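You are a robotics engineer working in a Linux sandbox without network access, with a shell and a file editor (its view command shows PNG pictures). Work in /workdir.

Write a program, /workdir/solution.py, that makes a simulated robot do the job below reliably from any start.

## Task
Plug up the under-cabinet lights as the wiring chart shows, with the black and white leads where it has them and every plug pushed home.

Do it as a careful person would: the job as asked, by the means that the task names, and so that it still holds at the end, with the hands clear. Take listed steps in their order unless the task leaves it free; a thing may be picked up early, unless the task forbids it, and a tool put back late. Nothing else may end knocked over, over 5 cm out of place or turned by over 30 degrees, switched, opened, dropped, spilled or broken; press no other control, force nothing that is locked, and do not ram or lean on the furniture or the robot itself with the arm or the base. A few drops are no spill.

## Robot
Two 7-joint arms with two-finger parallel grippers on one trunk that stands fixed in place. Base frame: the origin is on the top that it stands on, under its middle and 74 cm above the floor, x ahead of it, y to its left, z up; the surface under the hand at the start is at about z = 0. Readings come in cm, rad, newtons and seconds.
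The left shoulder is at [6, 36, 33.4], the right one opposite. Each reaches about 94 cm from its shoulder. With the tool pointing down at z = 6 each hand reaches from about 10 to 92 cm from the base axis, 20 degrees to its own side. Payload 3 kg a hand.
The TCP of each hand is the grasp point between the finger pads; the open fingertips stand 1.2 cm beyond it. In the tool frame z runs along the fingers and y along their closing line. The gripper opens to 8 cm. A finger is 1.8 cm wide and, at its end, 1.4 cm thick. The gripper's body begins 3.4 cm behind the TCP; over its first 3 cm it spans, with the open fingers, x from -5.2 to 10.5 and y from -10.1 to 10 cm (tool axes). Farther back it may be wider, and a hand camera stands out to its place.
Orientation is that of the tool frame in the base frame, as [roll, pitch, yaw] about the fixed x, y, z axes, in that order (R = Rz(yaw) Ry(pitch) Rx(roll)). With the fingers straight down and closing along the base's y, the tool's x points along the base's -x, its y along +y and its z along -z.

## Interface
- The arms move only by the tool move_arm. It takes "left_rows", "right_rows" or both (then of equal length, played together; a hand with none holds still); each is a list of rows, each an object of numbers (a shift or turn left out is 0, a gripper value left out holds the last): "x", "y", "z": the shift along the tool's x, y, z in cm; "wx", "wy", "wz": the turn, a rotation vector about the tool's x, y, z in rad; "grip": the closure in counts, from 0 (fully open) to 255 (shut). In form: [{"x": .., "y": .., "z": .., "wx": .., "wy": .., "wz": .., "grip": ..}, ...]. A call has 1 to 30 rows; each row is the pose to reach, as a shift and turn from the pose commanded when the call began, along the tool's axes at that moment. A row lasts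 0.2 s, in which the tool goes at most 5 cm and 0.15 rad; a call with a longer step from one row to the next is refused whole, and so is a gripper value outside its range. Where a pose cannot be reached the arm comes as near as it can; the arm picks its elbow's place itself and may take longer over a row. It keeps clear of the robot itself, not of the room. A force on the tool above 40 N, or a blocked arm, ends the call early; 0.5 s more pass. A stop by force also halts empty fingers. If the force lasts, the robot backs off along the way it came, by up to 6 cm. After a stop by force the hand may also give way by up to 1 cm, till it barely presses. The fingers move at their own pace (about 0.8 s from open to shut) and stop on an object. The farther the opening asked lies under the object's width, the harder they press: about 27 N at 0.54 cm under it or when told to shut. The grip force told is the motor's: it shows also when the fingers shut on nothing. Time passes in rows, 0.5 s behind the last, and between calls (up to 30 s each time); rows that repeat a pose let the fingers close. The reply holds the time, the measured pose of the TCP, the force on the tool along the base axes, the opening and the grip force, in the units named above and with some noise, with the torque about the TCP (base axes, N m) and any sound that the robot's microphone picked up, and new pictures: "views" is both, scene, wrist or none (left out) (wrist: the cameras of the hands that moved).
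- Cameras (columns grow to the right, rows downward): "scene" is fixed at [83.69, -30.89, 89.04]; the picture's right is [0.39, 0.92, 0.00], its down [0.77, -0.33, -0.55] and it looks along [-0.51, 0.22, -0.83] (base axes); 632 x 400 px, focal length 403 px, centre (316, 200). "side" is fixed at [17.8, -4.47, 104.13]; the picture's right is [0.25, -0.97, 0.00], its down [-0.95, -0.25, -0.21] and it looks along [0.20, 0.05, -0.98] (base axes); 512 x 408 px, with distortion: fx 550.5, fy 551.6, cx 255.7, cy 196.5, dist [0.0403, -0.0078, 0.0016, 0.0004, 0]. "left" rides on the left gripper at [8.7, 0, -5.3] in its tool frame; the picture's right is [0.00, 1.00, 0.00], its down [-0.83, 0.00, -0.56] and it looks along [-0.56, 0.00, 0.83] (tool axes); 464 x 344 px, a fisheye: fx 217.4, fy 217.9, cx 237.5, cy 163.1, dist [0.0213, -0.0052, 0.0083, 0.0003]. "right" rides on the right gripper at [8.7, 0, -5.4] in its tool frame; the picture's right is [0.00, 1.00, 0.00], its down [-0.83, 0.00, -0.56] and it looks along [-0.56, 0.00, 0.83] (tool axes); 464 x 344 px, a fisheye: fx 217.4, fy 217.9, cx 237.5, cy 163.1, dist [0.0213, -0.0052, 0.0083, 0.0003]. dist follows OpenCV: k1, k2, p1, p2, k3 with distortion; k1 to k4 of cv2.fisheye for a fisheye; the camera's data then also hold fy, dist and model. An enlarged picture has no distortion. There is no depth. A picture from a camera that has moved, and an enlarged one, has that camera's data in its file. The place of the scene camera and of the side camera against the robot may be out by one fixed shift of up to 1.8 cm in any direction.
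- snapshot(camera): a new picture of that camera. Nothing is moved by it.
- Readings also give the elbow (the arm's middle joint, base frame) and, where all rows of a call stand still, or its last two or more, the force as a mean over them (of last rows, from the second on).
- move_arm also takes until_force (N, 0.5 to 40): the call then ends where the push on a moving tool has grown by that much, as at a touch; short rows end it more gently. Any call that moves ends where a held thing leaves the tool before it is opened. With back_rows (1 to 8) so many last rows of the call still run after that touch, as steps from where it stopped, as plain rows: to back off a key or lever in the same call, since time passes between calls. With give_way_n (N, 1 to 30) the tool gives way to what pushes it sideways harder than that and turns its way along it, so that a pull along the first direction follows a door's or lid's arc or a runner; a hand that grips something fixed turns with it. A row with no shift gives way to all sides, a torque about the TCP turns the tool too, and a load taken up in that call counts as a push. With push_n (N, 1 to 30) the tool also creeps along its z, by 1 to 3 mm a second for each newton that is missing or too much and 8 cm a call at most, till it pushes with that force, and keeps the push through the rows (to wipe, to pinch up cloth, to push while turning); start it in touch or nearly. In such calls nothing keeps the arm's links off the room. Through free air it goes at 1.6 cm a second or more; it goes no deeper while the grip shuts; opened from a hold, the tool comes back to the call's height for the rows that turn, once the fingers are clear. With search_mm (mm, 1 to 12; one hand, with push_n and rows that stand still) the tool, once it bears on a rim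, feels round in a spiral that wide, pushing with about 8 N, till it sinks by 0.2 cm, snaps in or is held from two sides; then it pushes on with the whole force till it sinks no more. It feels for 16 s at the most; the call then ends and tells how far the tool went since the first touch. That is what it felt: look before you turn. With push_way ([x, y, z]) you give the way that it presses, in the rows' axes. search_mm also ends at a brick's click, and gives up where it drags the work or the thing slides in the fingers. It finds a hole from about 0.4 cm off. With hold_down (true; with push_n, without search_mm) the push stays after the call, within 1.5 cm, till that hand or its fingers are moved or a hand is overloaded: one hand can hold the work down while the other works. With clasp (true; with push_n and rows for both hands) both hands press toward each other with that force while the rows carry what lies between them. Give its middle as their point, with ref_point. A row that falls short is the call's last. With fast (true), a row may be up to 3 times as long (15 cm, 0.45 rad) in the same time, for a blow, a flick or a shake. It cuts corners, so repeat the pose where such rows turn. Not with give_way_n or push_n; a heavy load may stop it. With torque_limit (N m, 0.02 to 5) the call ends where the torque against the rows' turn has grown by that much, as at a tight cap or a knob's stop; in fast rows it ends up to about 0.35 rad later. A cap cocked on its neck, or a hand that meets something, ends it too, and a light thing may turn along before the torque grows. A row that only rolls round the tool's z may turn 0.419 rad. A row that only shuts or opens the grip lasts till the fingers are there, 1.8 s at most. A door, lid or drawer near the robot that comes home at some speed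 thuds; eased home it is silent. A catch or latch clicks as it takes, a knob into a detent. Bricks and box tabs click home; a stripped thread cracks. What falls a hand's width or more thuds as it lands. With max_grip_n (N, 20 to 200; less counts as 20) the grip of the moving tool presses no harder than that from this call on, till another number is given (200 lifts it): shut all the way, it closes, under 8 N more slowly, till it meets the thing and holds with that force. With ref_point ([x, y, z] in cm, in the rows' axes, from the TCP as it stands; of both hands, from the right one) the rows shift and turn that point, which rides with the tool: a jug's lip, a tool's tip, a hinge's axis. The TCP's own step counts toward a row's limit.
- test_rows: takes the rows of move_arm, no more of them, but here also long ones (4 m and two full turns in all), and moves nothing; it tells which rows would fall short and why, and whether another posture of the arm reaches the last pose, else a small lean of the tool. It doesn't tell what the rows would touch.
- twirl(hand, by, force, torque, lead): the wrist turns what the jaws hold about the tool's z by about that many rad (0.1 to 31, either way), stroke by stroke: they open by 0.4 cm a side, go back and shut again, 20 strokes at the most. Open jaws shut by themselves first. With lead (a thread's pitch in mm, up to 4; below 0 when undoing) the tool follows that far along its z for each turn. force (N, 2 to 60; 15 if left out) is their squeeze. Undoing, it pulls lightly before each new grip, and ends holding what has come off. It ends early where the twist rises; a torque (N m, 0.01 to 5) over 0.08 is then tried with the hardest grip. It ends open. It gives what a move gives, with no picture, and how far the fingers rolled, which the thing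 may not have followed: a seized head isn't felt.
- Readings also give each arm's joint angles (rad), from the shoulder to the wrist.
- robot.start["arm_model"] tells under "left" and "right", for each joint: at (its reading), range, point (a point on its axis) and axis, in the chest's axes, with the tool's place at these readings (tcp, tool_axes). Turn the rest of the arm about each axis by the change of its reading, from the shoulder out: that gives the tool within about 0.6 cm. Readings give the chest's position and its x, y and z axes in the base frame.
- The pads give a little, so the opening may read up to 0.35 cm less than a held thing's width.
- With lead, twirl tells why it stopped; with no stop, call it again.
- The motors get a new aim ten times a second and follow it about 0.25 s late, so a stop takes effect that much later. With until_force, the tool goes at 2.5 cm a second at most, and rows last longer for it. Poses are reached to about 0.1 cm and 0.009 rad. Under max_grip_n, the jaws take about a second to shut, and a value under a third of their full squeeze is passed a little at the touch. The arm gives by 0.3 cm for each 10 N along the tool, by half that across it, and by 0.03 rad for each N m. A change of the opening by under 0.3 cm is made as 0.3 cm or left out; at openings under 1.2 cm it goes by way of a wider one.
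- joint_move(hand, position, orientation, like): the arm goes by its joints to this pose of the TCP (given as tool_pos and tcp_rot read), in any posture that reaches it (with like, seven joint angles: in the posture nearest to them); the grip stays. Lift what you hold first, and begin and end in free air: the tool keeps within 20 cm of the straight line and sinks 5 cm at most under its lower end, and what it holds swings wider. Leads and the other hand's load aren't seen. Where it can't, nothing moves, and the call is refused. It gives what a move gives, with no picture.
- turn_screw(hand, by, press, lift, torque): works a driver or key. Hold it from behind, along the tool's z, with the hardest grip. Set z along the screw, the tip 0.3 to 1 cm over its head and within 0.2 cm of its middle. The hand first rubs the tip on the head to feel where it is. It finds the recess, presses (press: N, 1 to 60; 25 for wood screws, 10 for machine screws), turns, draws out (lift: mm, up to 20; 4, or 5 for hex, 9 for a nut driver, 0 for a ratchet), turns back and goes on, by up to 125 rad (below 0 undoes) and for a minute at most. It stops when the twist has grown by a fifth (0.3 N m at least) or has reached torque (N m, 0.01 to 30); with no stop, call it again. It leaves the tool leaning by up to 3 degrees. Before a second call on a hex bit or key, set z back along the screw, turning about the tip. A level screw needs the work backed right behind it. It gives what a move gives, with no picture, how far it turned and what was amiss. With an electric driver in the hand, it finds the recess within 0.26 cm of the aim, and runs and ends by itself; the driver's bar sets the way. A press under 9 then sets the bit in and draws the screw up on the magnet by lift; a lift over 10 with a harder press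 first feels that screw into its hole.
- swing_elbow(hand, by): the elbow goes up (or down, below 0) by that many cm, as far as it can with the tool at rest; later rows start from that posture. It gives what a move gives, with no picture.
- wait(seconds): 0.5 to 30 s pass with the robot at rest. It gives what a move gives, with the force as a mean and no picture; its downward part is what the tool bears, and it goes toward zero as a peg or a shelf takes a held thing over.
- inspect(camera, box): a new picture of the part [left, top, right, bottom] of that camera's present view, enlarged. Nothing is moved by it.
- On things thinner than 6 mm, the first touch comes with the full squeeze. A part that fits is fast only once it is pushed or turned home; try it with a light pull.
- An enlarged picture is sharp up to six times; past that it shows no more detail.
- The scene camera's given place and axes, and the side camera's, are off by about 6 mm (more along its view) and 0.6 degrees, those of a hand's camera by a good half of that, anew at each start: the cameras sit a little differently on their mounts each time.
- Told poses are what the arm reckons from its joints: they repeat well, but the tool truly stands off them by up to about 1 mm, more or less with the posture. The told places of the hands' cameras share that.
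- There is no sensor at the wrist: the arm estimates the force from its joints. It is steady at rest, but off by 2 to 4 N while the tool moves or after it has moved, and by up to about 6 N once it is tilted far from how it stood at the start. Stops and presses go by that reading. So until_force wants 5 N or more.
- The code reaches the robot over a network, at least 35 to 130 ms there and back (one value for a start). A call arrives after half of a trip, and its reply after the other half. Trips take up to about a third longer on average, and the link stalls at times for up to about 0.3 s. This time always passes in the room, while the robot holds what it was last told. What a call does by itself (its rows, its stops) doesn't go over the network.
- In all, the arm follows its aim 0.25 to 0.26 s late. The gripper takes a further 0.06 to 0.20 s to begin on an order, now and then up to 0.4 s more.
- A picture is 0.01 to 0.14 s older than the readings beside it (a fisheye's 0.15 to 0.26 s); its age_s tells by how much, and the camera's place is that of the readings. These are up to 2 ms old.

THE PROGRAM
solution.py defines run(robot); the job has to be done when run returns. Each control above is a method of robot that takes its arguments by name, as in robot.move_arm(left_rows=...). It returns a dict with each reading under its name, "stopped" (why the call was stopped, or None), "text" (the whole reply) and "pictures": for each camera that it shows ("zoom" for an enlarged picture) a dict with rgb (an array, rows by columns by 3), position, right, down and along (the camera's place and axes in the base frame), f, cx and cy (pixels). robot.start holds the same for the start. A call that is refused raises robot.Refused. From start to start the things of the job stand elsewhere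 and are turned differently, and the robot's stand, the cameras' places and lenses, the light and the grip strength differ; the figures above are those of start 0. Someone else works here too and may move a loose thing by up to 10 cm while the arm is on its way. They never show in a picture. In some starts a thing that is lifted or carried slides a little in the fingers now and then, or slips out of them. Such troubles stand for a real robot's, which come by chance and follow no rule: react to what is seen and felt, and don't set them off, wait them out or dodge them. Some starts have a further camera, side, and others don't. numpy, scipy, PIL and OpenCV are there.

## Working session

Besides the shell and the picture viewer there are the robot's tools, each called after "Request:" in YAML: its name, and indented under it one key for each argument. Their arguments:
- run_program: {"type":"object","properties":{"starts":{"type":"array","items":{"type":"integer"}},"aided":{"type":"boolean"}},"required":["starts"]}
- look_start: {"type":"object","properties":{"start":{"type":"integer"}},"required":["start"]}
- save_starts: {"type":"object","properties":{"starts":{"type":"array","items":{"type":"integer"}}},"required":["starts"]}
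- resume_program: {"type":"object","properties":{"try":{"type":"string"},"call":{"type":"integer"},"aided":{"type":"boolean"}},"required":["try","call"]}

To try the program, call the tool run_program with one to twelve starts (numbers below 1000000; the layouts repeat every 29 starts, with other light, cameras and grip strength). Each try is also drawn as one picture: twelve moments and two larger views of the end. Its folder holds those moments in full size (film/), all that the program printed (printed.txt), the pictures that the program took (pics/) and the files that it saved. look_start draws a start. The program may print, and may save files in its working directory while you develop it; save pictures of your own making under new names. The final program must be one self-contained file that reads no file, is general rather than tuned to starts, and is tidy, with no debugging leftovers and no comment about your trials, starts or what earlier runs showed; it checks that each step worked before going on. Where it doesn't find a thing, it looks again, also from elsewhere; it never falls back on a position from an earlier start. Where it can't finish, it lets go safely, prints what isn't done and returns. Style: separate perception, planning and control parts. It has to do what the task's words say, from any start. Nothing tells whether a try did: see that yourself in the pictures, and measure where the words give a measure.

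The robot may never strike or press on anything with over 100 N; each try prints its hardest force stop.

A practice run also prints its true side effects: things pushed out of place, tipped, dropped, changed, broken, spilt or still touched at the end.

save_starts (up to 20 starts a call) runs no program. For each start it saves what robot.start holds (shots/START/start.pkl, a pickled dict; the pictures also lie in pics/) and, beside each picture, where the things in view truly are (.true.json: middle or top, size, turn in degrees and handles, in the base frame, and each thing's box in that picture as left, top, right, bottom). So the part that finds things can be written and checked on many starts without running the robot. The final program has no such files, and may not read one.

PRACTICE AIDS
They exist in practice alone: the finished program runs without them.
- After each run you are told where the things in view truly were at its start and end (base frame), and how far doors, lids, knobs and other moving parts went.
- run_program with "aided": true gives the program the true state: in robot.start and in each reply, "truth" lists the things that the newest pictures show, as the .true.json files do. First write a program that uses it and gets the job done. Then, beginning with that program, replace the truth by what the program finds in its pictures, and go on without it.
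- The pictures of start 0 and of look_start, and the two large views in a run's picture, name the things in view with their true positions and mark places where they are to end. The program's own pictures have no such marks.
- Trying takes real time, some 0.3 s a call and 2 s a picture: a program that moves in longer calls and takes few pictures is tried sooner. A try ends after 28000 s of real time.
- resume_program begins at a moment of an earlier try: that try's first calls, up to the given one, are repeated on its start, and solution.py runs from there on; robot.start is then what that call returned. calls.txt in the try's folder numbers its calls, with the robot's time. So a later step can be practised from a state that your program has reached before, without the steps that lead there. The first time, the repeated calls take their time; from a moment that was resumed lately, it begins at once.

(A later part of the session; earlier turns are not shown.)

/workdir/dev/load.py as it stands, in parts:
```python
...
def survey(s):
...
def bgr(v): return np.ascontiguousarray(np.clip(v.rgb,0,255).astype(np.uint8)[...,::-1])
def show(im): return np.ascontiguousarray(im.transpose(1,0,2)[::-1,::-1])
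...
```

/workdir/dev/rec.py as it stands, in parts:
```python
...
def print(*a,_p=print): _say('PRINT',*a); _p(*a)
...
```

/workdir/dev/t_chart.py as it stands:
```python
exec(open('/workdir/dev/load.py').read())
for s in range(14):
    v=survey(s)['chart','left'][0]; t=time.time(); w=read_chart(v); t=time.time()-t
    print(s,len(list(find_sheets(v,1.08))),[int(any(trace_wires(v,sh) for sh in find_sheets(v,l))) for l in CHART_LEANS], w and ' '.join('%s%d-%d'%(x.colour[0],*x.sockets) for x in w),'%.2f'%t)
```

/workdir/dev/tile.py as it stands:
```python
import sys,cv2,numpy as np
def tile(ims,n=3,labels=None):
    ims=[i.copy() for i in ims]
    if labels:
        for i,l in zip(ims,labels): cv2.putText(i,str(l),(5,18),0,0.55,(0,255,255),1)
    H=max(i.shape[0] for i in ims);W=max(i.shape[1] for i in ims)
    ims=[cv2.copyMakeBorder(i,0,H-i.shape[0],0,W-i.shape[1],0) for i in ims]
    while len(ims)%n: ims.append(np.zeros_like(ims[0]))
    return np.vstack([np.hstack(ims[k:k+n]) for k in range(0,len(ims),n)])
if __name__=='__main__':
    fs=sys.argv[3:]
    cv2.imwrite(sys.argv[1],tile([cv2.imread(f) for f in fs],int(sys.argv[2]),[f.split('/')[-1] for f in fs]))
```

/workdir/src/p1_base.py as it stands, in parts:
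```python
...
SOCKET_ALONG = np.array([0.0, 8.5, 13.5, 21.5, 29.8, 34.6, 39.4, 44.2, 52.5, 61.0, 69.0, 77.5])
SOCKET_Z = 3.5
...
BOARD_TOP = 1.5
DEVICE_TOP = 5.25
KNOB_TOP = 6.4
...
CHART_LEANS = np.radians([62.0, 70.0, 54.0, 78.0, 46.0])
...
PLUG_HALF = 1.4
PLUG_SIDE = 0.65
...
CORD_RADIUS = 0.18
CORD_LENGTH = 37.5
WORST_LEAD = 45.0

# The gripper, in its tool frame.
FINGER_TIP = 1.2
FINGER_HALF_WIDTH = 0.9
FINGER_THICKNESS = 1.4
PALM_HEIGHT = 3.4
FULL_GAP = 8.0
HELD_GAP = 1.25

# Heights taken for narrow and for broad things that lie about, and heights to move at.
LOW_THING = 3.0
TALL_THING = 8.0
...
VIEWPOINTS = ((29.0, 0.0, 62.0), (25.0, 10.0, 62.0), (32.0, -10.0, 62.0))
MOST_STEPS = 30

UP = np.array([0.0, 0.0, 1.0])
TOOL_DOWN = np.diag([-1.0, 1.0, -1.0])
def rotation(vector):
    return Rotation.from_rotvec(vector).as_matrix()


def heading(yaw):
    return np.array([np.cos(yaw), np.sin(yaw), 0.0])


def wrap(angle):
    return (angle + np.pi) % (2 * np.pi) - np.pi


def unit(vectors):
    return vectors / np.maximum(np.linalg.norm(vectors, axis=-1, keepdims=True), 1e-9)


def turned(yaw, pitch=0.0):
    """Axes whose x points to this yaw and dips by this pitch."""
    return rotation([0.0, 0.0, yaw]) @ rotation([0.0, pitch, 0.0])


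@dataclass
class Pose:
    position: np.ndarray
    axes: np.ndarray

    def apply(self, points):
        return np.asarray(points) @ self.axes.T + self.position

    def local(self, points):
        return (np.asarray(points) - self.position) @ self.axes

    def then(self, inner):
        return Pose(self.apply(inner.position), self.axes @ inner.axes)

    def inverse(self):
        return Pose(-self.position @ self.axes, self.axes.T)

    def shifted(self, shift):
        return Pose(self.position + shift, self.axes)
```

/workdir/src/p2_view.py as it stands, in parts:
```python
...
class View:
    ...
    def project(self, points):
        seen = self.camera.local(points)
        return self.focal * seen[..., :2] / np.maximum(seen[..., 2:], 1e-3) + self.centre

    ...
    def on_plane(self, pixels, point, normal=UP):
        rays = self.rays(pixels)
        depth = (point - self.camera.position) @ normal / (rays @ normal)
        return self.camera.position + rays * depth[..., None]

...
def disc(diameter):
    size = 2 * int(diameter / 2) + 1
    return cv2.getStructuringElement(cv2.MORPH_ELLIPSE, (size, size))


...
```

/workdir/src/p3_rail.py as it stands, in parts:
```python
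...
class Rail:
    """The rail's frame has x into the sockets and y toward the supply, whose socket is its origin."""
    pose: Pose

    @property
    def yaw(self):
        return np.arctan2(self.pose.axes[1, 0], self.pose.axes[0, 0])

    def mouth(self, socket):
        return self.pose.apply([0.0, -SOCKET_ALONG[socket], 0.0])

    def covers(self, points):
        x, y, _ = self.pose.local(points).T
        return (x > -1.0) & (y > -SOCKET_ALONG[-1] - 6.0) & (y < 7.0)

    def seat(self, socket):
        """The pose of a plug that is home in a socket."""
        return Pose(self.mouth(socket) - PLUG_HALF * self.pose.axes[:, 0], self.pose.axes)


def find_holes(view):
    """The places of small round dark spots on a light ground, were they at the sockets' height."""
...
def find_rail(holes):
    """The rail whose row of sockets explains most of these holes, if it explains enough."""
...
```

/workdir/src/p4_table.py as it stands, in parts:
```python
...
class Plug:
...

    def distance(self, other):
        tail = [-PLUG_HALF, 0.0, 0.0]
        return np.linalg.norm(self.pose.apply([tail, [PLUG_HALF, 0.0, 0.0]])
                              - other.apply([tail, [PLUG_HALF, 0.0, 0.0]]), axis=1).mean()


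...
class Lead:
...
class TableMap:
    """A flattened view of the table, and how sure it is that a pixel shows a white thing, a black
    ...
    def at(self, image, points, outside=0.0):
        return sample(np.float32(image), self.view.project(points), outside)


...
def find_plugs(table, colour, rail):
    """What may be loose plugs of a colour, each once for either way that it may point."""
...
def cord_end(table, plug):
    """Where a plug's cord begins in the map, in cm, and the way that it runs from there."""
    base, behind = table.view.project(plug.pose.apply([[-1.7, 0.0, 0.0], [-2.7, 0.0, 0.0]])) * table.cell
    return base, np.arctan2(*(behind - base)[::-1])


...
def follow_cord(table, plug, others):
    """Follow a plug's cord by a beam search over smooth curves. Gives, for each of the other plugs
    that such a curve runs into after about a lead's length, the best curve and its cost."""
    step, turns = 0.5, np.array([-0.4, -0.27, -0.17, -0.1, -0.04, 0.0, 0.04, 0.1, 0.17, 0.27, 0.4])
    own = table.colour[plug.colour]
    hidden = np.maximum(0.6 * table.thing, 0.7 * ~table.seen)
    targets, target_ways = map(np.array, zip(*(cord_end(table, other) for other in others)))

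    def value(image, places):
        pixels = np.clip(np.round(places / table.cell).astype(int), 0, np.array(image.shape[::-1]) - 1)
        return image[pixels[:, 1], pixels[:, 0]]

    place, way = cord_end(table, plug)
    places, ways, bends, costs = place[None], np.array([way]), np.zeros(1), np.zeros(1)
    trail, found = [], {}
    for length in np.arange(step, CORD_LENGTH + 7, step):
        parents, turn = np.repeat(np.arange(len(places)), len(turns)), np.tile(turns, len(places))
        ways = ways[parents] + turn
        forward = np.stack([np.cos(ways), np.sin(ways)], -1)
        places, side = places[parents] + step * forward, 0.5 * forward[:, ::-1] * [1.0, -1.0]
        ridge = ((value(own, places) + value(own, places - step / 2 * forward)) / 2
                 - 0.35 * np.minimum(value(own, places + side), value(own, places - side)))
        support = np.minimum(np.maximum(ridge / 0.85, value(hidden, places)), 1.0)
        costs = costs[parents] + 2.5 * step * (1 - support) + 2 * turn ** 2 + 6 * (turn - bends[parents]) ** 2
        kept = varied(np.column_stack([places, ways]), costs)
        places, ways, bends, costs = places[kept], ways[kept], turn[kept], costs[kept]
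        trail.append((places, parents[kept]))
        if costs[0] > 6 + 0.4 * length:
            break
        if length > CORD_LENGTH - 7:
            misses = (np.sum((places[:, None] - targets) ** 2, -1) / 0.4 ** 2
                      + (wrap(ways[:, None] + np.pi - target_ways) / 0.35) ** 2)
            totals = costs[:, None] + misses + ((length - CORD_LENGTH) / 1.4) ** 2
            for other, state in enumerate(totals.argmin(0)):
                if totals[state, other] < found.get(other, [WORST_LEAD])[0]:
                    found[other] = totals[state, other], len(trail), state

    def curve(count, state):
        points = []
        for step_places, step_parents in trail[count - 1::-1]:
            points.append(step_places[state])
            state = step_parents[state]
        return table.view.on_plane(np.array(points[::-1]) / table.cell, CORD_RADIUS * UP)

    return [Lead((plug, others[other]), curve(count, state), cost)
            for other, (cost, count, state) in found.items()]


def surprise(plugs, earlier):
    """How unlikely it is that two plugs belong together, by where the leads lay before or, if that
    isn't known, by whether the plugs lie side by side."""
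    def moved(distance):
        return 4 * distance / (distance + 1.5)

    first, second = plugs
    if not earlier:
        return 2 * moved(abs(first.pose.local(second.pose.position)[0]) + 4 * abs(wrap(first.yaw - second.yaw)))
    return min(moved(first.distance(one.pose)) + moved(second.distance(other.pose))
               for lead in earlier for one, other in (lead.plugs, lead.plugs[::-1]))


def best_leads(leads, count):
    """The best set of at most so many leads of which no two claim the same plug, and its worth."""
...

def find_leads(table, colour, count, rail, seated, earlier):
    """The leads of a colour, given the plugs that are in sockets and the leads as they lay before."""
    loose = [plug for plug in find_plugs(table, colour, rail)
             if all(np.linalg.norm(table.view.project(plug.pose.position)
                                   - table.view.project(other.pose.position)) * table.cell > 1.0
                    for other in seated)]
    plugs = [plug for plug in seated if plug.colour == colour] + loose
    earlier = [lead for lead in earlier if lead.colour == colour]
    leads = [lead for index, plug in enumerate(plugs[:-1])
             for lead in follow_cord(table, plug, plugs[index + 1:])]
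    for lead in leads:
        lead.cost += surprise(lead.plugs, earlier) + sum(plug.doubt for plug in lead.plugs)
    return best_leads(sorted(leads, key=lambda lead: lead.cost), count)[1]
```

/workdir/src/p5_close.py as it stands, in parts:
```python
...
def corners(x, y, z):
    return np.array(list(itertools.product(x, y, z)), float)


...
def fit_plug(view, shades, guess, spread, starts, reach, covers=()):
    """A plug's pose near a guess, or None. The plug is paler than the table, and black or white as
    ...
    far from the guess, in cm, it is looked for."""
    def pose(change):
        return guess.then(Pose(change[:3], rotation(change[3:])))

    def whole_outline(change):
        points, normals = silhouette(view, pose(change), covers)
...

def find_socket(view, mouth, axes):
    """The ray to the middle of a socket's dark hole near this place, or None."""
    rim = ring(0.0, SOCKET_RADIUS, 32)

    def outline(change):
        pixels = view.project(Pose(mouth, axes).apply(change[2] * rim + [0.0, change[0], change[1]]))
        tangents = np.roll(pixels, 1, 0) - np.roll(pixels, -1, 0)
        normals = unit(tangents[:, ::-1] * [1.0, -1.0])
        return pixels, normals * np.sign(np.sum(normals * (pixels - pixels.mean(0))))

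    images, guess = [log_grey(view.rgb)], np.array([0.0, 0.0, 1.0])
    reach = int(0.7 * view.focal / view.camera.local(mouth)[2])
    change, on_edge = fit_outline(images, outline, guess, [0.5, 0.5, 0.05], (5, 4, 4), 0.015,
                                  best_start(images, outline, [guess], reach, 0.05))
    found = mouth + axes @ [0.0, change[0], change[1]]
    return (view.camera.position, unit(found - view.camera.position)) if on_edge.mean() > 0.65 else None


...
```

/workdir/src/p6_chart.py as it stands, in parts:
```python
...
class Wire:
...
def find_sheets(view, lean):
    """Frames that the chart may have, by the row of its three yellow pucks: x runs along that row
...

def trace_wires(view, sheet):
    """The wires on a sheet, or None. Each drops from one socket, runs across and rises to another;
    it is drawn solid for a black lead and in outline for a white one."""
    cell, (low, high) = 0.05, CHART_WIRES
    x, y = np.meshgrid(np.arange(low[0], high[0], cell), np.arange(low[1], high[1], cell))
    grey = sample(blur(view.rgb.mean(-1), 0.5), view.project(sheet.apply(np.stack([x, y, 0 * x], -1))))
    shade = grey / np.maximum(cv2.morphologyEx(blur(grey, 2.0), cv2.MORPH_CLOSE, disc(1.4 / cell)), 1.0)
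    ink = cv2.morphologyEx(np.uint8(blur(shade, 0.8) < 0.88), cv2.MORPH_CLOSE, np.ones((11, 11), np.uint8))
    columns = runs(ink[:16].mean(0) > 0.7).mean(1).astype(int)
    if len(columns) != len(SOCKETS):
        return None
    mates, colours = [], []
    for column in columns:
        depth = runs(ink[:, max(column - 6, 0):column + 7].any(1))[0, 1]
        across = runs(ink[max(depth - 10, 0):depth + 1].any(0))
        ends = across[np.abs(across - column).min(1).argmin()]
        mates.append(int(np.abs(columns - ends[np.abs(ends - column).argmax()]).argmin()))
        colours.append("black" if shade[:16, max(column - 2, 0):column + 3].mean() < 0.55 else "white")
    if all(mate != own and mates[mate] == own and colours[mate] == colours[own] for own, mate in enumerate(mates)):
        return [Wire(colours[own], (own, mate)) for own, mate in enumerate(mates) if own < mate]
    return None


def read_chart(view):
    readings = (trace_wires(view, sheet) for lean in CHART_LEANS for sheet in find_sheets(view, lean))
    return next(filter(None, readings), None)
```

View /workdir/dev/t.png

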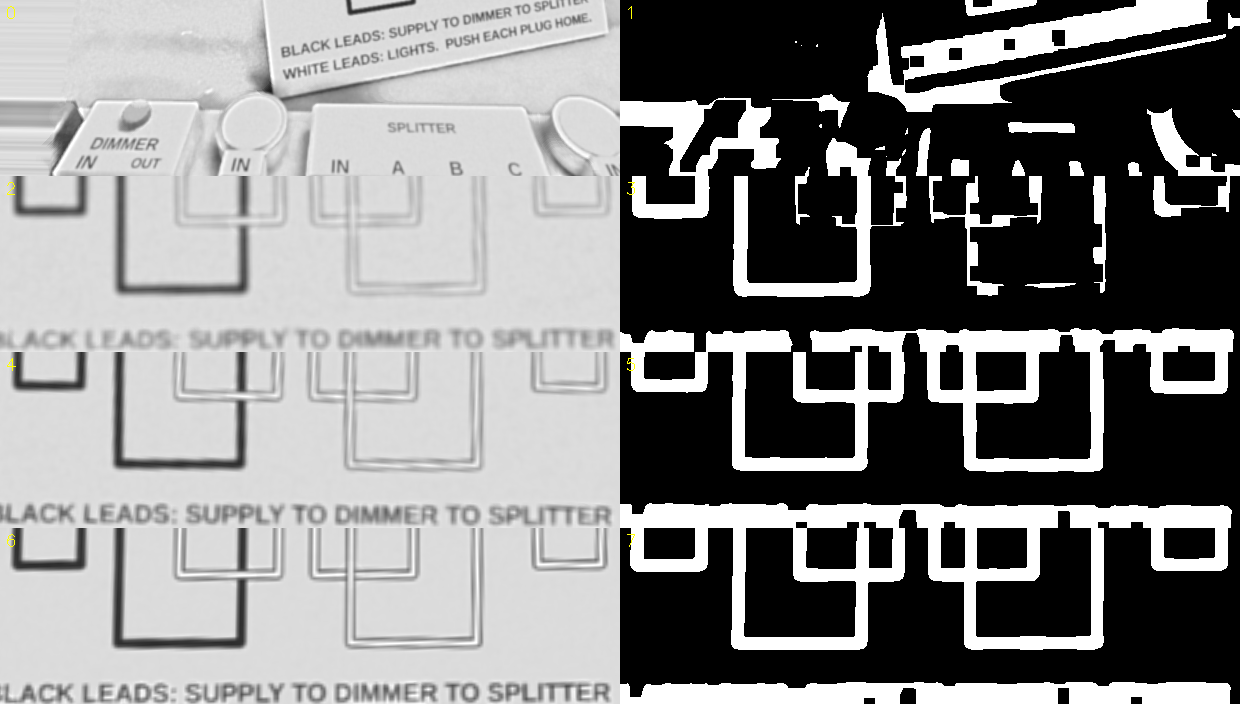

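```bash
cd /workdir && python3 - <<'E'
p='/workdir/src/p6_chart.py'; s=open(p).read()
s=s.replace('''def trace_wires(view, sheet):
    """The wires on a sheet, or None. Each drops from one socket, runs across and rises to another;
    it is drawn solid for a black lead and in outline for a white one."""''','''def trace_wires(view, sheet, palest):
    """The wires on a sheet, or None. Each drops from one socket, runs across and rises to another;
    it is drawn solid for a black lead and in outline for a white one. `palest` is the share of
    the paper's brightness up to which a pixel counts as ink."""''').replace("< 0.88)","< palest)")
s=s.replace('''    readings = (trace_wires(view, sheet) for lean in CHART_LEANS for sheet in find_sheets(view, lean))
''','''    readings = (trace_wires(view, sheet, palest) for lean in CHART_LEANS for sheet in find_sheets(view, lean)
                for palest in (0.9, 0.94, 0.84))
''')
open(p,'w').write(s)

p='/workdir/src/p4_table.py'; s=open(p).read()
s=s.replace('''    """Follow a plug's cord by a beam search over smooth curves. Gives, for each of the other plugs
    that such a curve runs into after about a lead's length, the best curve and its cost."""''','''    """Follow a plug's cord by a beam search over smooth curves. Gives a lead for each of the other
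    plugs that such a curve runs into after about a lead's length, and the cord's first stretch
    with its cost."""''')
s=s.replace('''    targets, target_ways = map(np.array, zip(*(cord_end(table, other) for other in others)))
''','''    targets = np.reshape([cord_end(table, other) for other in others], (-1, 3))
''')
s=s.replace('''    """Where a plug's cord begins in the map, in cm, and the way that it runs from there."""''','''    """Where a plug's cord begins in the map, in cm, and the way that it runs from there: x, y, way."""''')
s=s.replace("    return base, np.arctan2(*(behind - base)[::-1])","    return np.r_[base, np.arctan2(*(behind - base)[::-1])]")
s=s.replace('''    place, way = cord_end(table, plug)
    places, ways, bends, costs = place[None], np.array([way]), np.zeros(1), np.zeros(1)
    trail, found = [], {}
''','''    def curve(count, state):
        points = []
        for step_places, step_parents in trail[count - 1::-1]:
            points.append(step_places[state])
            state = step_parents[state]
        return table.view.on_plane(np.array(points[::-1]) / table.cell, CORD_RADIUS * UP)

    start = cord_end(table, plug)[None]
    places, ways, bends, costs = start[:, :2], start[:, 2], np.zeros(1), np.zeros(1)
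    trail, found, stub = [], {}, None
''')
s=s.replace('''        if costs[0] > 6 + 0.4 * length:
            break
        if length > CORD_LENGTH - 7:
            misses = (np.sum((places[:, None] - targets) ** 2, -1) / 0.4 ** 2
                      + (wrap(ways[:, None] + np.pi - target_ways) / 0.35) ** 2)
''','''        if length <= STUB_LENGTH:
            stub = curve(len(trail), 0), costs[0]
        if costs[0] > 6 + 0.4 * length:
            break
        if length > CORD_LENGTH - 7:
            misses = (np.sum((places[:, None] - targets[:, :2]) ** 2, -1) / 0.4 ** 2
                      + (wrap(ways[:, None] + np.pi - targets[:, 2]) / 0.35) ** 2)
''')
a=s.index("                    found[other] = totals[state, other], len(trail), state\n"); b=s.index("def surprise")
s=s[:a]+'''                    found[other] = totals[state, other], len(trail), state
    return [Lead((plug, others[other]), curve(count, state), cost)
            for other, (cost, count, state) in found.items()], stub


def untraced_lead(plugs, stubs):
    """Two plugs taken as one lead although only the first stretch of each one's cord is known."""
    (first, first_cost), (second, second_cost) = stubs
    apart = np.linalg.norm(first[-1] - second[-1])
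    between = np.linspace(first[-1], second[-1], int(2 * apart) + 2)[1:-1]
    too_far = max(apart + 2 * STUB_LENGTH - CORD_LENGTH, 0.0)
    return Lead(plugs, np.vstack([first, between, second[::-1]]), 28.0 + first_cost + second_cost + 3 * too_far)


'''+s[b:]
a=s.index("def find_leads")
s=s[:a]+'''def find_leads(table, wires, rail, seated, earlier):
    """The leads for these wires of one colour, given the plugs that are in sockets, by socket, and
    the leads as they lay before."""
    colour = wires[0].colour
    loose = [plug for plug in find_plugs(table, colour, rail)
             if all(np.linalg.norm(table.view.project(plug.pose.position)
                                   - table.view.project(other.pose.position)) * table.cell > 1.0
                    for other in seated.values())]
    choices = [(plug, loose[index + 1:]) for index, plug in enumerate(loose)]
    for wire in wires:
        ends = [seated[socket] for socket in wire.sockets if socket in seated]
        choices += [(ends[0], ends[1:]), (ends[1], [])] if len(ends) == 2 else [(end, loose) for end in ends]
    leads, stubs = [], {}
    for plug, others in choices:
        traced, stubs[plug] = follow_cord(table, plug, others)
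        leads += traced
    leads += [untraced_lead((plug, other), (stubs[plug], stubs[other])) for plug, others in choices
              for other in others if plug.distance(other.pose) > 1.5]
    earlier = [lead for lead in earlier if lead.colour == colour]
    for lead in leads:
        lead.cost += surprise(lead.plugs, earlier) + sum(plug.doubt for plug in lead.plugs)
    likely = sorted((lead for lead in leads if lead.cost < WORST_LEAD), key=lambda lead: lead.cost)
    return best_leads(likely, len(wires))[1]


'''
s=s.replace('''@dataclass
class Plug:''','''@dataclass(eq=False)
class Plug:''')
s=s.replace('''    @property
    def yaw(self):
        return np.arctan2(self.pose.axes[1, 0], self.pose.axes[0, 0])

    def distance''','''    def distance''').replace("first.yaw - second.yaw","first.pose.yaw - second.pose.yaw")
open(p,'w').write(s)

p='/workdir/src/p3_rail.py'; s=open(p).read()
s=s.replace('''    @property
    def yaw(self):
        return np.arctan2(self.pose.axes[1, 0], self.pose.axes[0, 0])

''','')
open(p,'w').write(s)

p='/workdir/src/p1_base.py'; s=open(p).read()
s=s.replace("WORST_LEAD = 45.0\n","STUB_LENGTH = 8.0\nWORST_LEAD = 45.0\n")
s=s.replace('''    axes: np.ndarray

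    def apply''','''    axes: np.ndarray

    @property
    def yaw(self):
        return np.arctan2(self.axes[1, 0], self.axes[0, 0])

    def apply''')
s=s.replace('''        return Pose(self.position + shift, self.axes)
''','''        return Pose(self.position + shift, self.axes)

    def at_height(self, height):
        return self.shifted((height - self.position[2]) * UP)

    def stepped(self, change):
        """This pose after a shift and a turn, six numbers in its own axes."""
        return self.then(Pose(np.asarray(change[:3], float), rotation(change[3:])))

    def step_to(self, other):
        way = self.inverse().then(other)
        return np.r_[way.position, Rotation.from_matrix(way.axes).as_rotvec()]
''')
s=s.replace('''PALM_HEIGHT = 3.4
''','')
s=s.replace('''# Heights taken for''','''# The arm: where its wrist lies from the TCP, and how near to the shoulder and how far from it.
WRIST_BACK = 21.0
WRIST_ASIDE = 8.8
WRIST_RANGE = (21.5, 66.0)

# Heights taken for''')
s=s.replace('''MOST_STEPS = 30''','''MOST_STEPS = 45''')
open(p,'w').write(s)

p='/workdir/src/p5_close.py'; s=open(p).read()
s=s.replace('''    def pose(change):
        return guess.then(Pose(change[:3], rotation(change[3:])))

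''','''    pose = guess.stepped

''')
s=s.replace('''def find_socket(''','''def find_seated_plug(view, colour, seat):
    return fit_plug(view, [colour], seat, [0.6, 0.2, 0.05, 0.1, 0.05, 0.05], np.zeros((1, 6)), 0.9)


def find_socket(''')
open(p,'w').write(s)
E
sed -i 's/trace_wires(v,sh)/trace_wires(v,sh,0.9)/' dev/t_chart.py; python3 dev/t_chart.py | cut -c1-80 | head -5
cat > src/p7_plan.py <<'E'
# ======================================================================================
# Planning: the arm's reach
# ======================================================================================

def wrist_distance(tool, shoulder):
    x, y, z = tool.local(shoulder)
    return np.hypot(z + WRIST_BACK, np.hypot(x, y) - WRIST_ASIDE)


def reachable(tool, shoulder):
    twist = Pose(tool.position, tool.axes @ TOOL_DOWN).yaw - np.arctan2(*(tool.position - shoulder)[1::-1])
    return WRIST_RANGE[0] + 0.5 < wrist_distance(tool, shoulder) < WRIST_RANGE[1] and abs(twist) < 2.5


def within_reach(tool, shoulder):
    """A pose of the tool, leaned and, if that isn't enough, moved away from a shoulder too near."""
    outward = unit((tool.position - shoulder) * [1.0, 1.0, 0.0])
    for _ in range(80):
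        if wrist_distance(tool, shoulder) >= WRIST_RANGE[0]:
            break
        if -tool.axes[:, 2] @ outward < 0.38:
            tool = Pose(tool.position, rotation(0.02 * np.cross(UP, outward)) @ tool.axes)
        else:
            tool = tool.shifted(0.3 * outward)
    return tool


def route(start, target, shoulder, stride):
    """Poses along the straight way to a target, kept within reach and each one row from the last."""
    def between(first, last):
        change = first.step_to(last)
        count = int(max(np.linalg.norm(change[:3]) / stride, np.linalg.norm(change[3:]) / 0.13)) + 1
        return [first.stepped(change * index / count) for index in range(1, count + 1)]

    stops = [start] + [within_reach(pose, shoulder) for pose in between(start, target)]
    return [pose for first, last in zip(stops, stops[1:]) for pose in between(first, last)]


# ======================================================================================
# Planning: what is in the way
# ======================================================================================

def hand_boxes(gap):
    """The hand with a margin, as boxes in the tool frame: least x, most x, half width, bottom."""
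    fingers = gap / 2 + FINGER_THICKNESS
    return np.array([[-1.1, 1.1, fingers + 0.2, FINGER_TIP], [-1.3, 1.3, fingers + 1.3, -0.6],
                     [-2.3, 2.3, 10.4, -3.1], [-5.7, -2.6, 2.5, -4.1], [6.5, 11.0, 1.8, -4.4]])


def near(points, place, radius):
    return points[np.sum((points[:, :2] - place[:2]) ** 2, 1) < radius ** 2]


def clash(tool, gap, tops):
    """How deep the worst of these points lies in the hand, or in its way as it comes down."""
    x, y, z = tool.local(near(tops, tool.position, 13.0)).T[:, :, None]
    least, most, half, bottom = hand_boxes(gap).T
    return np.max(np.minimum(np.minimum(x - least, most - x), np.minimum(half - np.abs(y), bottom - z)), initial=0.0)


def ease(share):
    share = np.clip(share, 0.0, 1.0)
    return share * share * (3 - 2 * share)


class Scene:
    """The tops of everything on the table, as clouds of points."""

    def __init__(self, table, rail, leads):
        self.rail, self.leads, self.eye = rail, leads, table.view.camera.position
        self.mates = {plug: mate for lead in leads for plug, mate in (lead.plugs, lead.plugs[::-1])}
        self.cords = {}
        for lead in leads:
            cord = self.raised_cord(lead)
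            self.cords.update(zip(lead.plugs, (cord, cord[::-1])))
        along = np.arange(-SOCKET_ALONG[-1] - 5.0, 5.5, 0.5)
        profile = [(-0.8, BOARD_TOP), *((x, DEVICE_TOP) for x in np.arange(-0.2, 3.0, 0.5)),
                   *((x, KNOB_TOP) for x in np.arange(3.3, 8.0, 0.5))]
        self.fixed = np.vstack([rail.pose.apply(corners([x], along, [top - SOCKET_Z])) for x, top in profile]
                               + [self.clutter(table)])

    def raised_cord(self, lead):
        """A cord's middle line: it rises to its plugs, and over other plugs that it crosses."""
        run = 0.5 * np.arange(len(lead.cord))
        heights = [CORD_RADIUS + (plug.pose.position[2] - CORD_RADIUS) * ease(1 - way / span)
                   for plug, way in zip(lead.plugs, (run, run[::-1]))
                   for span in [5.0 if plug.socket is None else 15.0]]
        for plug in self.mates:
            within = np.all(np.abs(plug.pose.local(lead.cord)[:, :2]) < [PLUG_HALF + 0.8, PLUG_SIDE - 0.1], axis=1)
            if within.any() and plug.socket is None and plug not in lead.plugs:
                apart = np.abs(run[:, None] - run[within]).min(1)
                heights.append(CORD_RADIUS + 2 * PLUG_SIDE * ease(1 - apart / 7.0))
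        share = (np.max(heights, 0) - CORD_RADIUS) / (self.eye[2] - CORD_RADIUS)
        return lead.cord + share[:, None] * (self.eye - lead.cord)

    def clutter(self, table):
        """Things that are no leads. A broad one is taken to be tall, a narrow one to be low."""
        leads = np.zeros(table.thing.shape, np.uint8)
        for plug, cord in self.cords.items():
            body = plug.pose.apply([[-PLUG_HALF, 0.0, 0.0], [PLUG_HALF + 0.3, 0.0, 0.0]])
            for line, width in ((cord, 1.0), (body, 2.6)):
                cv2.polylines(leads, [np.int32(np.round(table.view.project(line)))], False, 1, int(width / table.cell))
        strange = cv2.morphologyEx(np.uint8(table.thing > 0.6) & (1 - leads), cv2.MORPH_OPEN, disc(0.7 / table.cell))
        broad = cv2.morphologyEx(np.uint8(table.bulky), cv2.MORPH_OPEN, disc(5.5 / table.cell))
        broad = cv2.dilate(broad, disc(2.5 / table.cell)) & (strange | table.bulky)
        tops = []
        for mask, height in ((strange, LOW_THING), (broad, TALL_THING)):
            feet = table.view.on_plane(np.argwhere(mask[::3, ::3])[:, ::-1] * 3, 0 * UP)
            standing = (table.at(mask, feet + 0.5 * height * UP, 1.0) > 0.5) & ~self.rail.covers(feet)
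            tops.append(feet[standing] + height * UP)
        return np.vstack(tops)

    def tops(self, plug, free=4.0):
        """All but this plug and so many cm of its cord."""
        lid = corners(np.linspace(-PLUG_HALF, PLUG_HALF, 8), (-PLUG_SIDE, 0, PLUG_SIDE), [PLUG_SIDE])
        cords = [self.cords[lead.plugs[0]] for lead in self.leads if plug not in lead.plugs]
        return np.vstack([self.fixed, *(other.pose.apply(lid) for other in self.mates if other is not plug),
                          np.vstack([*cords, self.cords[plug][int(2 * free):]]) + CORD_RADIUS * UP])

    def pinned(self, plug):
        """Whether another cord lies across a plug's front."""
        return any(np.all(np.abs(plug.pose.local(cord)[:, :2] - [2.0, 0.0]) < [1.1, 0.8], axis=1).any()
                   for other, cord in self.cords.items() if other not in (plug, self.mates[plug]))

    def buried(self, plug, socket):
        """About how many loose plugs the cord would come to lie over, were this plug in its socket."""
        seat, cord = self.rail.seat(socket), self.cords[plug]
        share = np.linspace(0.0, 1.0, 12)[:, None]
        start, bend, end = seat.position, seat.apply([-9.0, 0.0, 0.0]), cord[len(cord) // 2]
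        lane = ((1 - share) ** 2 * start + 2 * share * (1 - share) * bend + share ** 2 * end)[:9, :2]
        return sum(ease(2 - np.linalg.norm(lane - other.pose.position[:2], axis=1).min() / 2.5)
                   for other in self.mates if other is not plug and other.socket is None)


# ======================================================================================
# Planning: where to take hold, and which plug goes next
# ======================================================================================

@dataclass
class Grasp:
    """Which hand takes hold, where, and how far open it comes; how far the tool is pitched for it,
    how far the hand would reach into other things, and a cost that sums these up."""
    side: str
    tool: Pose
    gap: float
    pitch: float
    clash: float
    cost: float


@dataclass
class Step:
    """Take a plug and bring it to its socket; or take it, by its body or its cord, and draw the
    hand to `aside`, where the plug is easier to take."""
    plug: Plug
    socket: int
    grasp: Grasp
    cost: float
    aside: Pose = None
    by_cord: bool = False


def tool_on(foot, back, clear, roll, pitch):
    """The tool over a thing that rests at this pose: `back` behind its origin, with the middle of
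    the fingers' ends `clear` above it or as low as their corners allow."""
    axes = foot.axes @ rotation([roll, 0.0, 0.0]) @ rotation([0.0, pitch, 0.0])
    height = max(clear, 0.08 + FINGER_HALF_WIDTH * abs(pitch) + 2.5 * abs(roll))
    return Pose(foot.apply([-back, 0.0, height + 0.4]) + (FINGER_TIP - 0.4) * axes[:, 2], axes @ TOOL_DOWN)


def least_pitch(foot, shoulder):
    """The least pitch at which the arm reaches a thing that rests at this pose, or None."""
    return next((pitch for pitch in (0.0, 0.12, -0.12, 0.22, -0.22, 0.35, -0.35, 0.45, -0.45)
                 if reachable(tool_on(foot, 0.4, 0.4, 0.0, pitch), shoulder)), None)


def plan_grasp(pose, tops, side, shoulder):
    """The best hold on a plug that lies at this pose, or None. Fingers that stay high pass over
    flat cords, and a roll of the hand lifts one end of the palm."""
    foot = Pose(pose.position - PLUG_SIDE * UP, turned(pose.yaw))
    pitch, tops, best = least_pitch(foot, shoulder), near(tops, pose.position, 14.0), None
    if pitch is None:
        return None
    stances = [(0.25, 0.0), *((0.47, roll) for roll in (0.0, 0.09, -0.09, 0.16, -0.16))]
    for (clear, roll), gap, back in itertools.product(stances, (2.3, 1.9), (0.2, 0.55, -0.2)):
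        cost = abs(back - 0.2) + 0.5 * (clear - 0.25) + 4 * abs(roll) + 0.3 * (2.3 - gap) + 2 * abs(pitch)
        if best is None or cost < best.cost:
            tool = tool_on(foot, back, clear, roll, pitch)
            depth = clash(tool, gap, tops)
            if best is None or cost + 10 * depth < best.cost:
                best = Grasp(side, tool, gap, pitch, depth, cost + 10 * depth)
    return best


def plan_fetch(pose, seat, tops, shoulders):
    """The best hold by which a hand can bring a plug from this pose to a seat, or None."""
    grasps = []
    for side, shoulder in shoulders.items():
        grasp = plan_grasp(pose, tops, side, shoulder)
        if grasp and abs(grasp.pitch) < 0.3 and reachable(seat.then(pose.inverse()).then(grasp.tool), shoulder):
            grasp.cost += 0.01 * (np.linalg.norm((pose.position + seat.position) / 2 - shoulder) - 50.0)
            grasps.append(grasp)
    return min(grasps, key=lambda grasp: grasp.cost, default=None)


def plan_roll(seat, held, tops):
    """The roll about the pin at which the hand is clearest of things while it pushes a plug home."""
    def cost(roll):
        tools = [seat.stepped([x, 0.0, 0.0, roll, 0.0, 0.0]).then(held.inverse()) for x in (-2.2, -1.0)]
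        return max(clash(tool, 2.0, tops) for tool in tools) + abs(roll)

    return min((0.0, 0.08, -0.08, 0.16, -0.16), key=cost)


def assign_sockets(leads, wiring, rail, taken):
    """Each loose plug with its socket, so that the plugs travel least in all."""
    def travel(plugs, sockets):
        return sum(np.sum((plug.pose.position - rail.mouth(socket)) ** 2) for plug, socket in zip(plugs, sockets))

    pairs = []
    for lead in leads:
        for plug, mate in (lead.plugs, lead.plugs[::-1]):
            pairs += [(plug, sum(wire.sockets) - mate.socket) for wire in wiring
                      if plug.socket is None and mate.socket in wire.sockets]
    for colour in ("black", "white"):
        free = [lead for lead in leads if lead.colour == colour and all(plug.socket is None for plug in lead.plugs)]
        wires = [wire for wire in wiring if wire.colour == colour and not set(wire.sockets) & set(taken)]
        ways = [[min(wire.sockets, wire.sockets[::-1], key=lambda sockets: travel(lead.plugs, sockets))
                 for wire in wires] for lead in free]
        costs = np.reshape([[travel(lead.plugs, way) for way in row] for lead, row in zip(free, ways)],
                           (len(free), len(wires)))
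        for row, column in zip(*linear_sum_assignment(costs)):
            pairs += zip(free[row].plugs, ways[row][column])
    return [(plug, socket) for plug, socket in pairs if socket not in taken]


def failures(grasp, failed):
    """The cost of taking hold where holds have failed before."""
    return 3.0 * sum(np.linalg.norm(grasp.tool.position - step.grasp.tool.position) < 1.5 for step in failed)


def drag_holds(scene, plug, shoulders, failed):
    """The best few holds to move a plug by, each with the length of cord between it and the plug."""
    cord, holds = scene.cords[plug], []
    for (side, shoulder), flip in itertools.product(shoulders.items(), (0.0, np.pi)):
        holds.append((plan_grasp(Pose(plug.pose.position, turned(plug.pose.yaw + flip)), scene.tops(plug),
                                 side, shoulder), 0.0))
        for index in range(4, min(30, len(cord) - 2), 2):
            foot = Pose(cord[index] * [1, 1, 0], turned(np.arctan2(*(cord[index - 2] - cord[index + 2])[1::-1]) + flip))
            pitch = least_pitch(foot, shoulder)
            if pitch is not None and cord[index, 2] < 0.9:
                tool = tool_on(foot, 0.0, 0.0, 0.0, pitch)
                depth = clash(tool, 1.6, scene.tops(plug, index / 2 + 3.5))
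                holds.append((Grasp(side, tool, 1.6, pitch, depth, 10 * depth + 2 * abs(pitch) + 0.05 * index), index / 2))
    holds = [(grasp, length) for grasp, length in holds if grasp]
    for grasp, _ in holds:
        grasp.cost += failures(grasp, failed) + 0.01 * (np.linalg.norm(grasp.tool.position - shoulders[grasp.side]) - 45.0)
    return sorted(holds, key=lambda hold: hold[0].cost)[:2]


def dragged(pose, start, end, by_cord):
    """Where a plug may come to lie when the hand that holds it goes from one pose to another: it
    follows rigidly or, on its cord, a little less far, or it trails behind."""
    rigid = end.then(start.inverse()).then(pose)
    if not by_cord:
        return [rigid]
    place, tether = pose.position[:2], np.linalg.norm((pose.position - start.position)[:2])
    for hand in np.linspace(start.position[:2], end.position[:2], 10):
        way = unit(place - hand)
        place = hand + way * min(tether, np.linalg.norm(place - hand))
    return [rigid.shifted(-1.0 * unit(end.position - start.position)),
            Pose(np.r_[place, PLUG_SIDE], turned(np.arctan2(way[1], way[0])))]


def plan_drag(scene, plug, socket, shoulders, failed):
    """The best way to draw a plug to where it can be fetched from, or None."""
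    seat, mate, tops, best = scene.rail.seat(socket), scene.mates[plug], scene.tops(plug, CORD_LENGTH - 6.0), None
    for grasp, length in drag_holds(scene, plug, shoulders, failed):
        tool, askew = grasp.tool, wrap(plug.pose.yaw - seat.yaw)
        turn = -np.clip(askew, -1.2, 1.2) * (abs(askew) > 1.0 or not length)
        pull = np.arctan2(*(tool.position - plug.pose.position)[1::-1]) if length else seat.yaw
        veers = np.linspace(-1.2, 1.2, 7) if length else np.linspace(-np.pi, np.pi, 10, endpoint=False)
        for reach, veer in itertools.product((5.0, 8.0, 11.0, 14.0), veers):
            aside = Pose(tool.position + reach * heading(pull + veer), turned(turn) @ tool.axes)
            cost = 0.5 + grasp.cost + 0.05 * reach + 0.2 * abs(veer)
            taut = np.linalg.norm(aside.position - mate.pose.position) > CORD_LENGTH - length - 6.0
            kept = within_reach(aside, shoulders[grasp.side])
            if (taut and mate.socket is not None) or np.linalg.norm(kept.position - aside.position) > 0.1:
                continue
            way = [tool.stepped(share * tool.step_to(aside)).shifted(0.5 * UP) for share in (0.25, 0.5, 0.75, 1.0)]
            cost += max(20 * clash(pose, 1.0, scene.fixed) + clash(pose, 1.0, tops) for pose in way)
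            for lying in dragged(plug.pose, tool, aside, length):
                if best is None or cost < best.cost:
                    fetch = plan_fetch(lying, seat, tops, shoulders)
                    cost += 0.4 * min(fetch.cost if fetch else 10.0, 10.0)
            if best is None or cost < best.cost:
                best = Step(plug, socket, grasp, cost, aside, length > 0)
    return best


def next_step(scene, pairs, shoulders, failed):
    """What to do next, or None. Best is a plug that is easy to take and whose cord will bury no
    other; a plug that is hard to take is drawn free. `failed` are the steps that went wrong."""
    steps, hard = [], []
    for plug, socket in pairs:
        grasp = plan_fetch(plug.pose, scene.rail.seat(socket), scene.tops(plug), shoulders)
        trouble = failures(grasp, failed) + 3 * (grasp.clash > 0.25) if grasp else np.inf
        if trouble > 0:
            hard.append((plug, socket))
        if grasp:
            travel = np.linalg.norm(plug.pose.position - scene.rail.mouth(socket))
            cost = (0.5 * grasp.cost + 3 * grasp.clash + trouble + 2 * scene.buried(plug, socket) + 0.02 * travel
                    + 0.5 * scene.pinned(plug) - 0.7 * (scene.mates[plug].socket is not None)
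                    + 0.5 * sum(step.socket == socket for step in failed))
            steps.append(Step(plug, socket, grasp, cost))
    if not any(step.cost < 1.0 for step in steps):
        steps += filter(None, (plan_drag(scene, plug, socket, shoulders, failed) for plug, socket in hard))
    return min((step for step in steps if step.cost < 16.0), key=lambda step: step.cost, default=None)


E
cat > dev/t_plan.py <<'E'
exec(open('/workdir/dev/load.py').read())
sh={'left':np.array([6,36,33.4]),'right':np.array([6,-36,33.4])}
W=[Wire("black", (0, 1)), Wire("black", (2, 4)), Wire("white", (3, 5)), Wire("white", (6, 8)),Wire("white", (7, 9)), Wire("white", (10, 11))]
for s in map(int,sys.argv[1:]):
    V=survey(s); rail=find_rail(np.vstack([find_holes(v) for side in ('left','right') for v in V['rail',side]]))
    table=TableMap(V['top','left'],np.array([9.,-62]),np.array([52.,62]),0.1)
    t0=time.time()
    leads=find_leads(table,W[:2],rail,{},[])+find_leads(table,W[2:],rail,{},[])
    t=time.time(); sc=Scene(table,rail,leads); pairs=assign_sockets(leads,W,rail,{})
    st=next_step(sc,pairs,sh,[]); t1=time.time()
    out=[]
    for p,k in sorted(pairs,key=lambda x:x[1]):
        g=plan_fetch(p.pose,rail.seat(k),sc.tops(p),sh)
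        if g:
            roll=np.degrees(np.arcsin(g.tool.axes[2,1]))
            out.append('%d%s:%.1f/%.1f%s%s'%(k,g.side[0],g.clash,sc.buried(p,k),'p%.2f'%g.pitch if g.pitch else '','r%d'%roll if abs(roll)>1 else ''))
        else: out.append('%d:NONE'%k)
        if not g or g.clash>0.25:
            d=plan_drag(sc,p,k,sh,[]); out[-1]+='[drag %.1f %s %s p%.2f]'%(d.cost,(d.aside.position-d.grasp.tool.position)[:2].round(0),'cord' if d.by_cord else 'body',d.grasp.pitch) if d else '[nodrag]'
    print(s,[int(l.cost) for l in leads],'first',st.socket,' '.join(out),'%.1f %.1f %.1f'%(t-t0,t1-t,time.time()-t1))
E
python3 dev/t_plan.py $(seq 0 13)
```

```text
0 1 [0, 0, 0, 0, 0] None 0.42
1 1 [1, 1, 1, 0, 1] b0-1 b2-4 w3-5 w6-8 w7-9 w10-11 0.03
2 1 [1, 1, 1, 0, 1] b0-1 b2-4 w3-5 w6-8 w7-9 w10-11 0.03
3 1 [1, 0, 1, 0, 1] b0-1 b2-4 w3-5 w6-8 w7-9 w10-11 0.03
4 1 [1, 1, 1, 0, 1] b0-1 b2-4 w3-5 w6-8 w7-9 w10-11 0.03
0 [3, 5, 3, 3, 3, 5] first 8 0:NONE[drag 1.0 [5. 0.] body p0.00] 1l:0.0/0.0 2l:0.0/0.0 3l:0.0/1.3r5 4l:0.2/1.4 5r:0.0/0.0 6r:0.0/0.0 7r:1.4/1.0[drag 1.0 [-5. -0.] cord p0.00] 8r:0.0/0.0 9r:1.3/1.0[drag 1.0 [-5.  2.] cord p0.00] 10r:0.0/0.7 11r:0.0/0.0 3.7 0.1 0.7
1 [11, 12, 2, 2, 3, 5] first 8 0l:0.0/0.0 1l:0.0/2.0r-5 2l:0.0/1.2 3l:0.0/0.5 4l:0.0/1.0 5l:0.0/0.0 6r:0.0/0.0 7r:0.0/1.0 8r:0.0/0.0 9r:0.0/0.5 10r:0.0/0.1r5 11r:0.0/0.0 3.4 0.1 0.0
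2 [2, 5, 2, 2, 2, 5] first 8 0l:0.0/0.0p0.22 1l:0.0/1.3 2l:0.0/0.2 3l:0.0/0.7r5 4l:0.0/1.0r-9 5r:0.0/0.3 6r:0.0/0.3 7r:0.0/1.5 8r:0.0/0.0 9r:0.0/0.0 10r:0.0/0.6p0.22 11r:0.0/0.0 2.6 0.1 0.0
3 [7, 7, 3, 4, 5, 5] first 10 0l:1.7/0.0r9[drag 5.0 [-6. -6.] cord p0.12] 1l:0.0/0.9 2l:0.0/0.5 3l:0.0/0.1 4l:0.0/1.0 5l:0.0/0.0 6l:0.0/0.1 7r:0.0/1.0 8r:0.0/0.3 9r:0.0/0.0 10r:0.0/0.0 11r:0.0/0.0r-9 2.9 0.1 0.4
4 [3, 5, 2, 2, 3, 5] first 8 0l:0.2/0.0r9 1l:0.0/0.0 2l:0.0/0.0 3l:0.0/0.0 4l:0.0/1.4 5l:0.0/0.0 6r:0.0/0.0 7r:0.0/1.0 8r:0.0/0.0 9r:0.0/0.8 10r:0.0/0.1 11r:2.2/0.7r-9[drag 2.5 [-2.  5.] cord p0.22] 3.0 0.1 0.2
5 [6, 10, 2, 3, 4, 7] first 10 0l:0.0/0.0 1l:0.0/1.0p0.22 2l:0.0/0.0 3l:0.0/1.0 4l:0.0/1.0 5l:0.0/0.8 6l:0.0/1.0 7r:0.0/1.1 8r:0.0/0.0 9r:0.0/0.0 10r:0.0/0.0 11r:2.1/0.8r-9[drag 1.8 [-7.  4.] cord p0.00] 2.4 0.1 0.3
6 [2, 5, 2, 2, 4, 5] first 2 0l:0.0/0.0 1l:0.0/0.0 2l:0.0/0.0 3l:0.0/1.0 4l:0.0/0.8 5l:0.0/1.0 6l:0.0/0.5 7r:0.0/1.0r5 8r:0.8/1.0r-9[drag 2.2 [-11.   0.] cord p0.00] 9r:0.0/0.0 10r:0.0/0.0 11r:2.2/0.9r-9[drag 1.7 [-5.  0.] cord p0.12] 3.0 0.1 0.7
7 [2, 3, 1, 2, 2, 3] first 1 0l:1.4/0.0r9[drag 1.7 [-7. -3.] cord p0.00] 1l:0.0/0.0 2l:0.0/0.0 3l:0.0/1.0 4l:0.0/1.0 5l:0.0/0.0 6l:0.0/0.5 7r:0.0/1.2 8r:0.0/0.0 9r:0.0/0.0 10r:0.0/0.2 11r:0.0/0.0 3.2 0.1 0.3
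8 [4, 4, 2, 2, 2, 4] first 2 0l:0.0/0.1 1l:0.0/0.0 2l:0.0/0.0 3l:0.0/1.0 4l:0.0/1.0 5l:0.0/0.0 6l:0.0/0.2 7r:0.0/1.7r5 8r:0.0/0.2 9r:0.0/0.4 10r:0.0/0.0 11r:0.6/0.0r-9[drag 1.4 [-4.  3.] cord p0.12] 3.0 0.1 0.2
9 [2, 5, 2, 2, 3, 4] first 2 0l:0.0/0.2 1l:0.0/0.0 2l:0.0/0.0 3l:0.0/1.0 4l:0.0/0.9 5l:0.0/0.0 6l:0.0/0.6 7r:0.0/1.1 8r:0.0/0.0 9r:0.0/0.7 10r:0.0/0.0 11r:1.3/0.1r-9[drag 18.8 [-3.  4.] cord p0.35] 2.7 0.1 0.2
10 [4, 6, 2, 2, 3, 4] first 2 0l:0.0/0.0 1l:0.0/0.0 2l:0.0/0.0 3l:0.0/1.0 4l:0.0/1.0 5l:0.0/0.0 6l:0.0/0.8 7r:0.0/1.2 8r:0.0/0.0 9r:0.0/0.3 10r:0.0/0.0 11r:0.0/0.0r-9 2.3 0.1 0.0
11 [7, 8, 2, 4, 5, 5] first 8 0l:0.0/0.0 1l:0.0/0.5 2l:0.0/0.0 3l:0.0/1.0 4l:0.0/0.0 5r:0.0/1.3 6r:0.0/1.8 7r:0.0/2.0 8r:0.0/0.0 9l:0.5/2.0p-0.12r-9[drag 2.0 [ 1. 14.] cord p0.00] 10r:0.0/1.0 11r:0.0/0.0 2.5 0.1 0.3
12 [3, 4, 2, 3, 3, 4] first 10 0l:0.0/0.0 1l:0.0/0.0 2l:0.0/0.0 3l:0.0/0.8 4l:0.0/1.0 5l:0.0/0.0 6l:0.0/0.2 7r:0.0/1.2 8r:0.0/1.0 9r:0.0/0.0 10r:0.0/0.0 11r:2.1/0.7r-9[drag 9.3 [-3.  4.] cord p0.22] 2.7 0.1 0.2
13 [2, 4, 3, 3, 4, 5] first 10 0l:0.0/0.0 1l:0.0/0.0 2l:0.0/0.0 3l:0.0/1.0 4l:0.0/1.0 5l:0.0/0.0 6l:0.0/1.0 7l:0.0/1.0 8r:0.0/1.0 9r:0.0/0.0 10r:0.0/0.0 11r:1.5/0.6r-9[drag 1.0 [-4.  3.] cord p0.00] 2.4 0.1 0.3
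```

```bash
cd /workdir && cat >> dev/load.py <<'E'
SH={'left':np.array([6,36,33.4]),'right':np.array([6,-36,33.4])}
WIRES=[Wire("black", (0, 1)), Wire("black", (2, 4)), Wire("white", (3, 5)), Wire("white", (6, 8)),Wire("white", (7, 9)), Wire("white", (10, 11))]
def draw_plan(table,sc,steps):
    im=bgr(table.view); P=lambda p: np.round(table.view.project(np.asarray(p)*[1,1,0])).astype(np.int32)
    for p in sc.fixed[::3]:
        if not sc.rail.covers(p): cv2.circle(im,tuple(P(p).tolist()),1,(0,0,255) if p[2]>5 else (0,200,255),-1)
    for l in sc.leads: cv2.polylines(im,[P(sc.cords[l.plugs[0]])],False,(255,255,0),1)
    for st in steps:
        for tool,col in ((st.grasp.tool,(0,255,0)),(st.aside,(255,0,255))):
            if tool is None: continue
            for lo,hi,h,b in hand_boxes(st.grasp.gap)[[0,2,3,4]]:
                cv2.polylines(im,[P(tool.apply([[lo,-h,b],[lo,h,b],[hi,h,b],[hi,-h,b]]))],True,col,1)
    return show(im)
E
cat > dev/v_plan.py <<'E'
exec(open('/workdir/dev/load.py').read())
ims=[]
for a in sys.argv[1:]:
    s,k=map(int,a.split(':'))
    V=survey(s); rail=find_rail(np.vstack([find_holes(v) for side in ('left','right') for v in V['rail',side]]))
    table=TableMap(V['top','left'],np.array([9.,-62]),np.array([52.,62]),0.1)
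    leads=find_leads(table,WIRES[:2],rail,{},[])+find_leads(table,WIRES[2:],rail,{},[])
    sc=Scene(table,rail,leads); p=[p for p,kk in assign_sockets(leads,WIRES,rail,{}) if kk==k][0]
    d=plan_drag(sc,p,k,SH,[]); print(s,d.cost,[(g.side,round(g.cost,1),round(g.clash,2),g.pitch,l) for g,l in drag_holds(sc,p,SH,[])])
    im=draw_plan(table,sc,[d]); ims.append(im[:,:460] if p.pose.position[1]>0 else im[:,-460:])
cv2.imwrite('dev/t.png',tile(ims,3,sys.argv[1:]))
E
python3 dev/v_plan.py 3:0 9:11 12:11 4:11 5:11 13:11
```

```text
3 5.028875852719036 [('left', np.float64(2.0), np.float64(0.0), 0.35, 14.0), ('left', np.float64(2.5), np.float64(0.17), 0.12, 6.0)]
9 18.79459076191732 [('right', np.float64(9.7), np.float64(0.8), 0.35, 11.0), ('right', np.float64(10.1), np.float64(0.85), 0.35, 10.0)]
12 9.263239991273402 [('right', np.float64(3.9), np.float64(0.23), 0.22, 12.0), ('right', np.float64(8.9), np.float64(0.74), 0.22, 11.0)]
4 2.4689211214522424 [('right', np.float64(1.1), np.float64(0.0), 0.22, 7.0), ('right', np.float64(1.5), np.float64(0.0), 0.35, 8.0)]
5 1.8277503881283472 [('right', np.float64(0.7), np.float64(0.0), 0.0, 7.0), ('right', np.float64(1.1), np.float64(0.0), 0.12, 9.0)]
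13 0.9941163552425913 [('right', np.float64(0.2), np.float64(0.0), 0.0, 2.0), ('right', np.float64(0.3), np.float64(0.0), 0.0, 3.0)]
```

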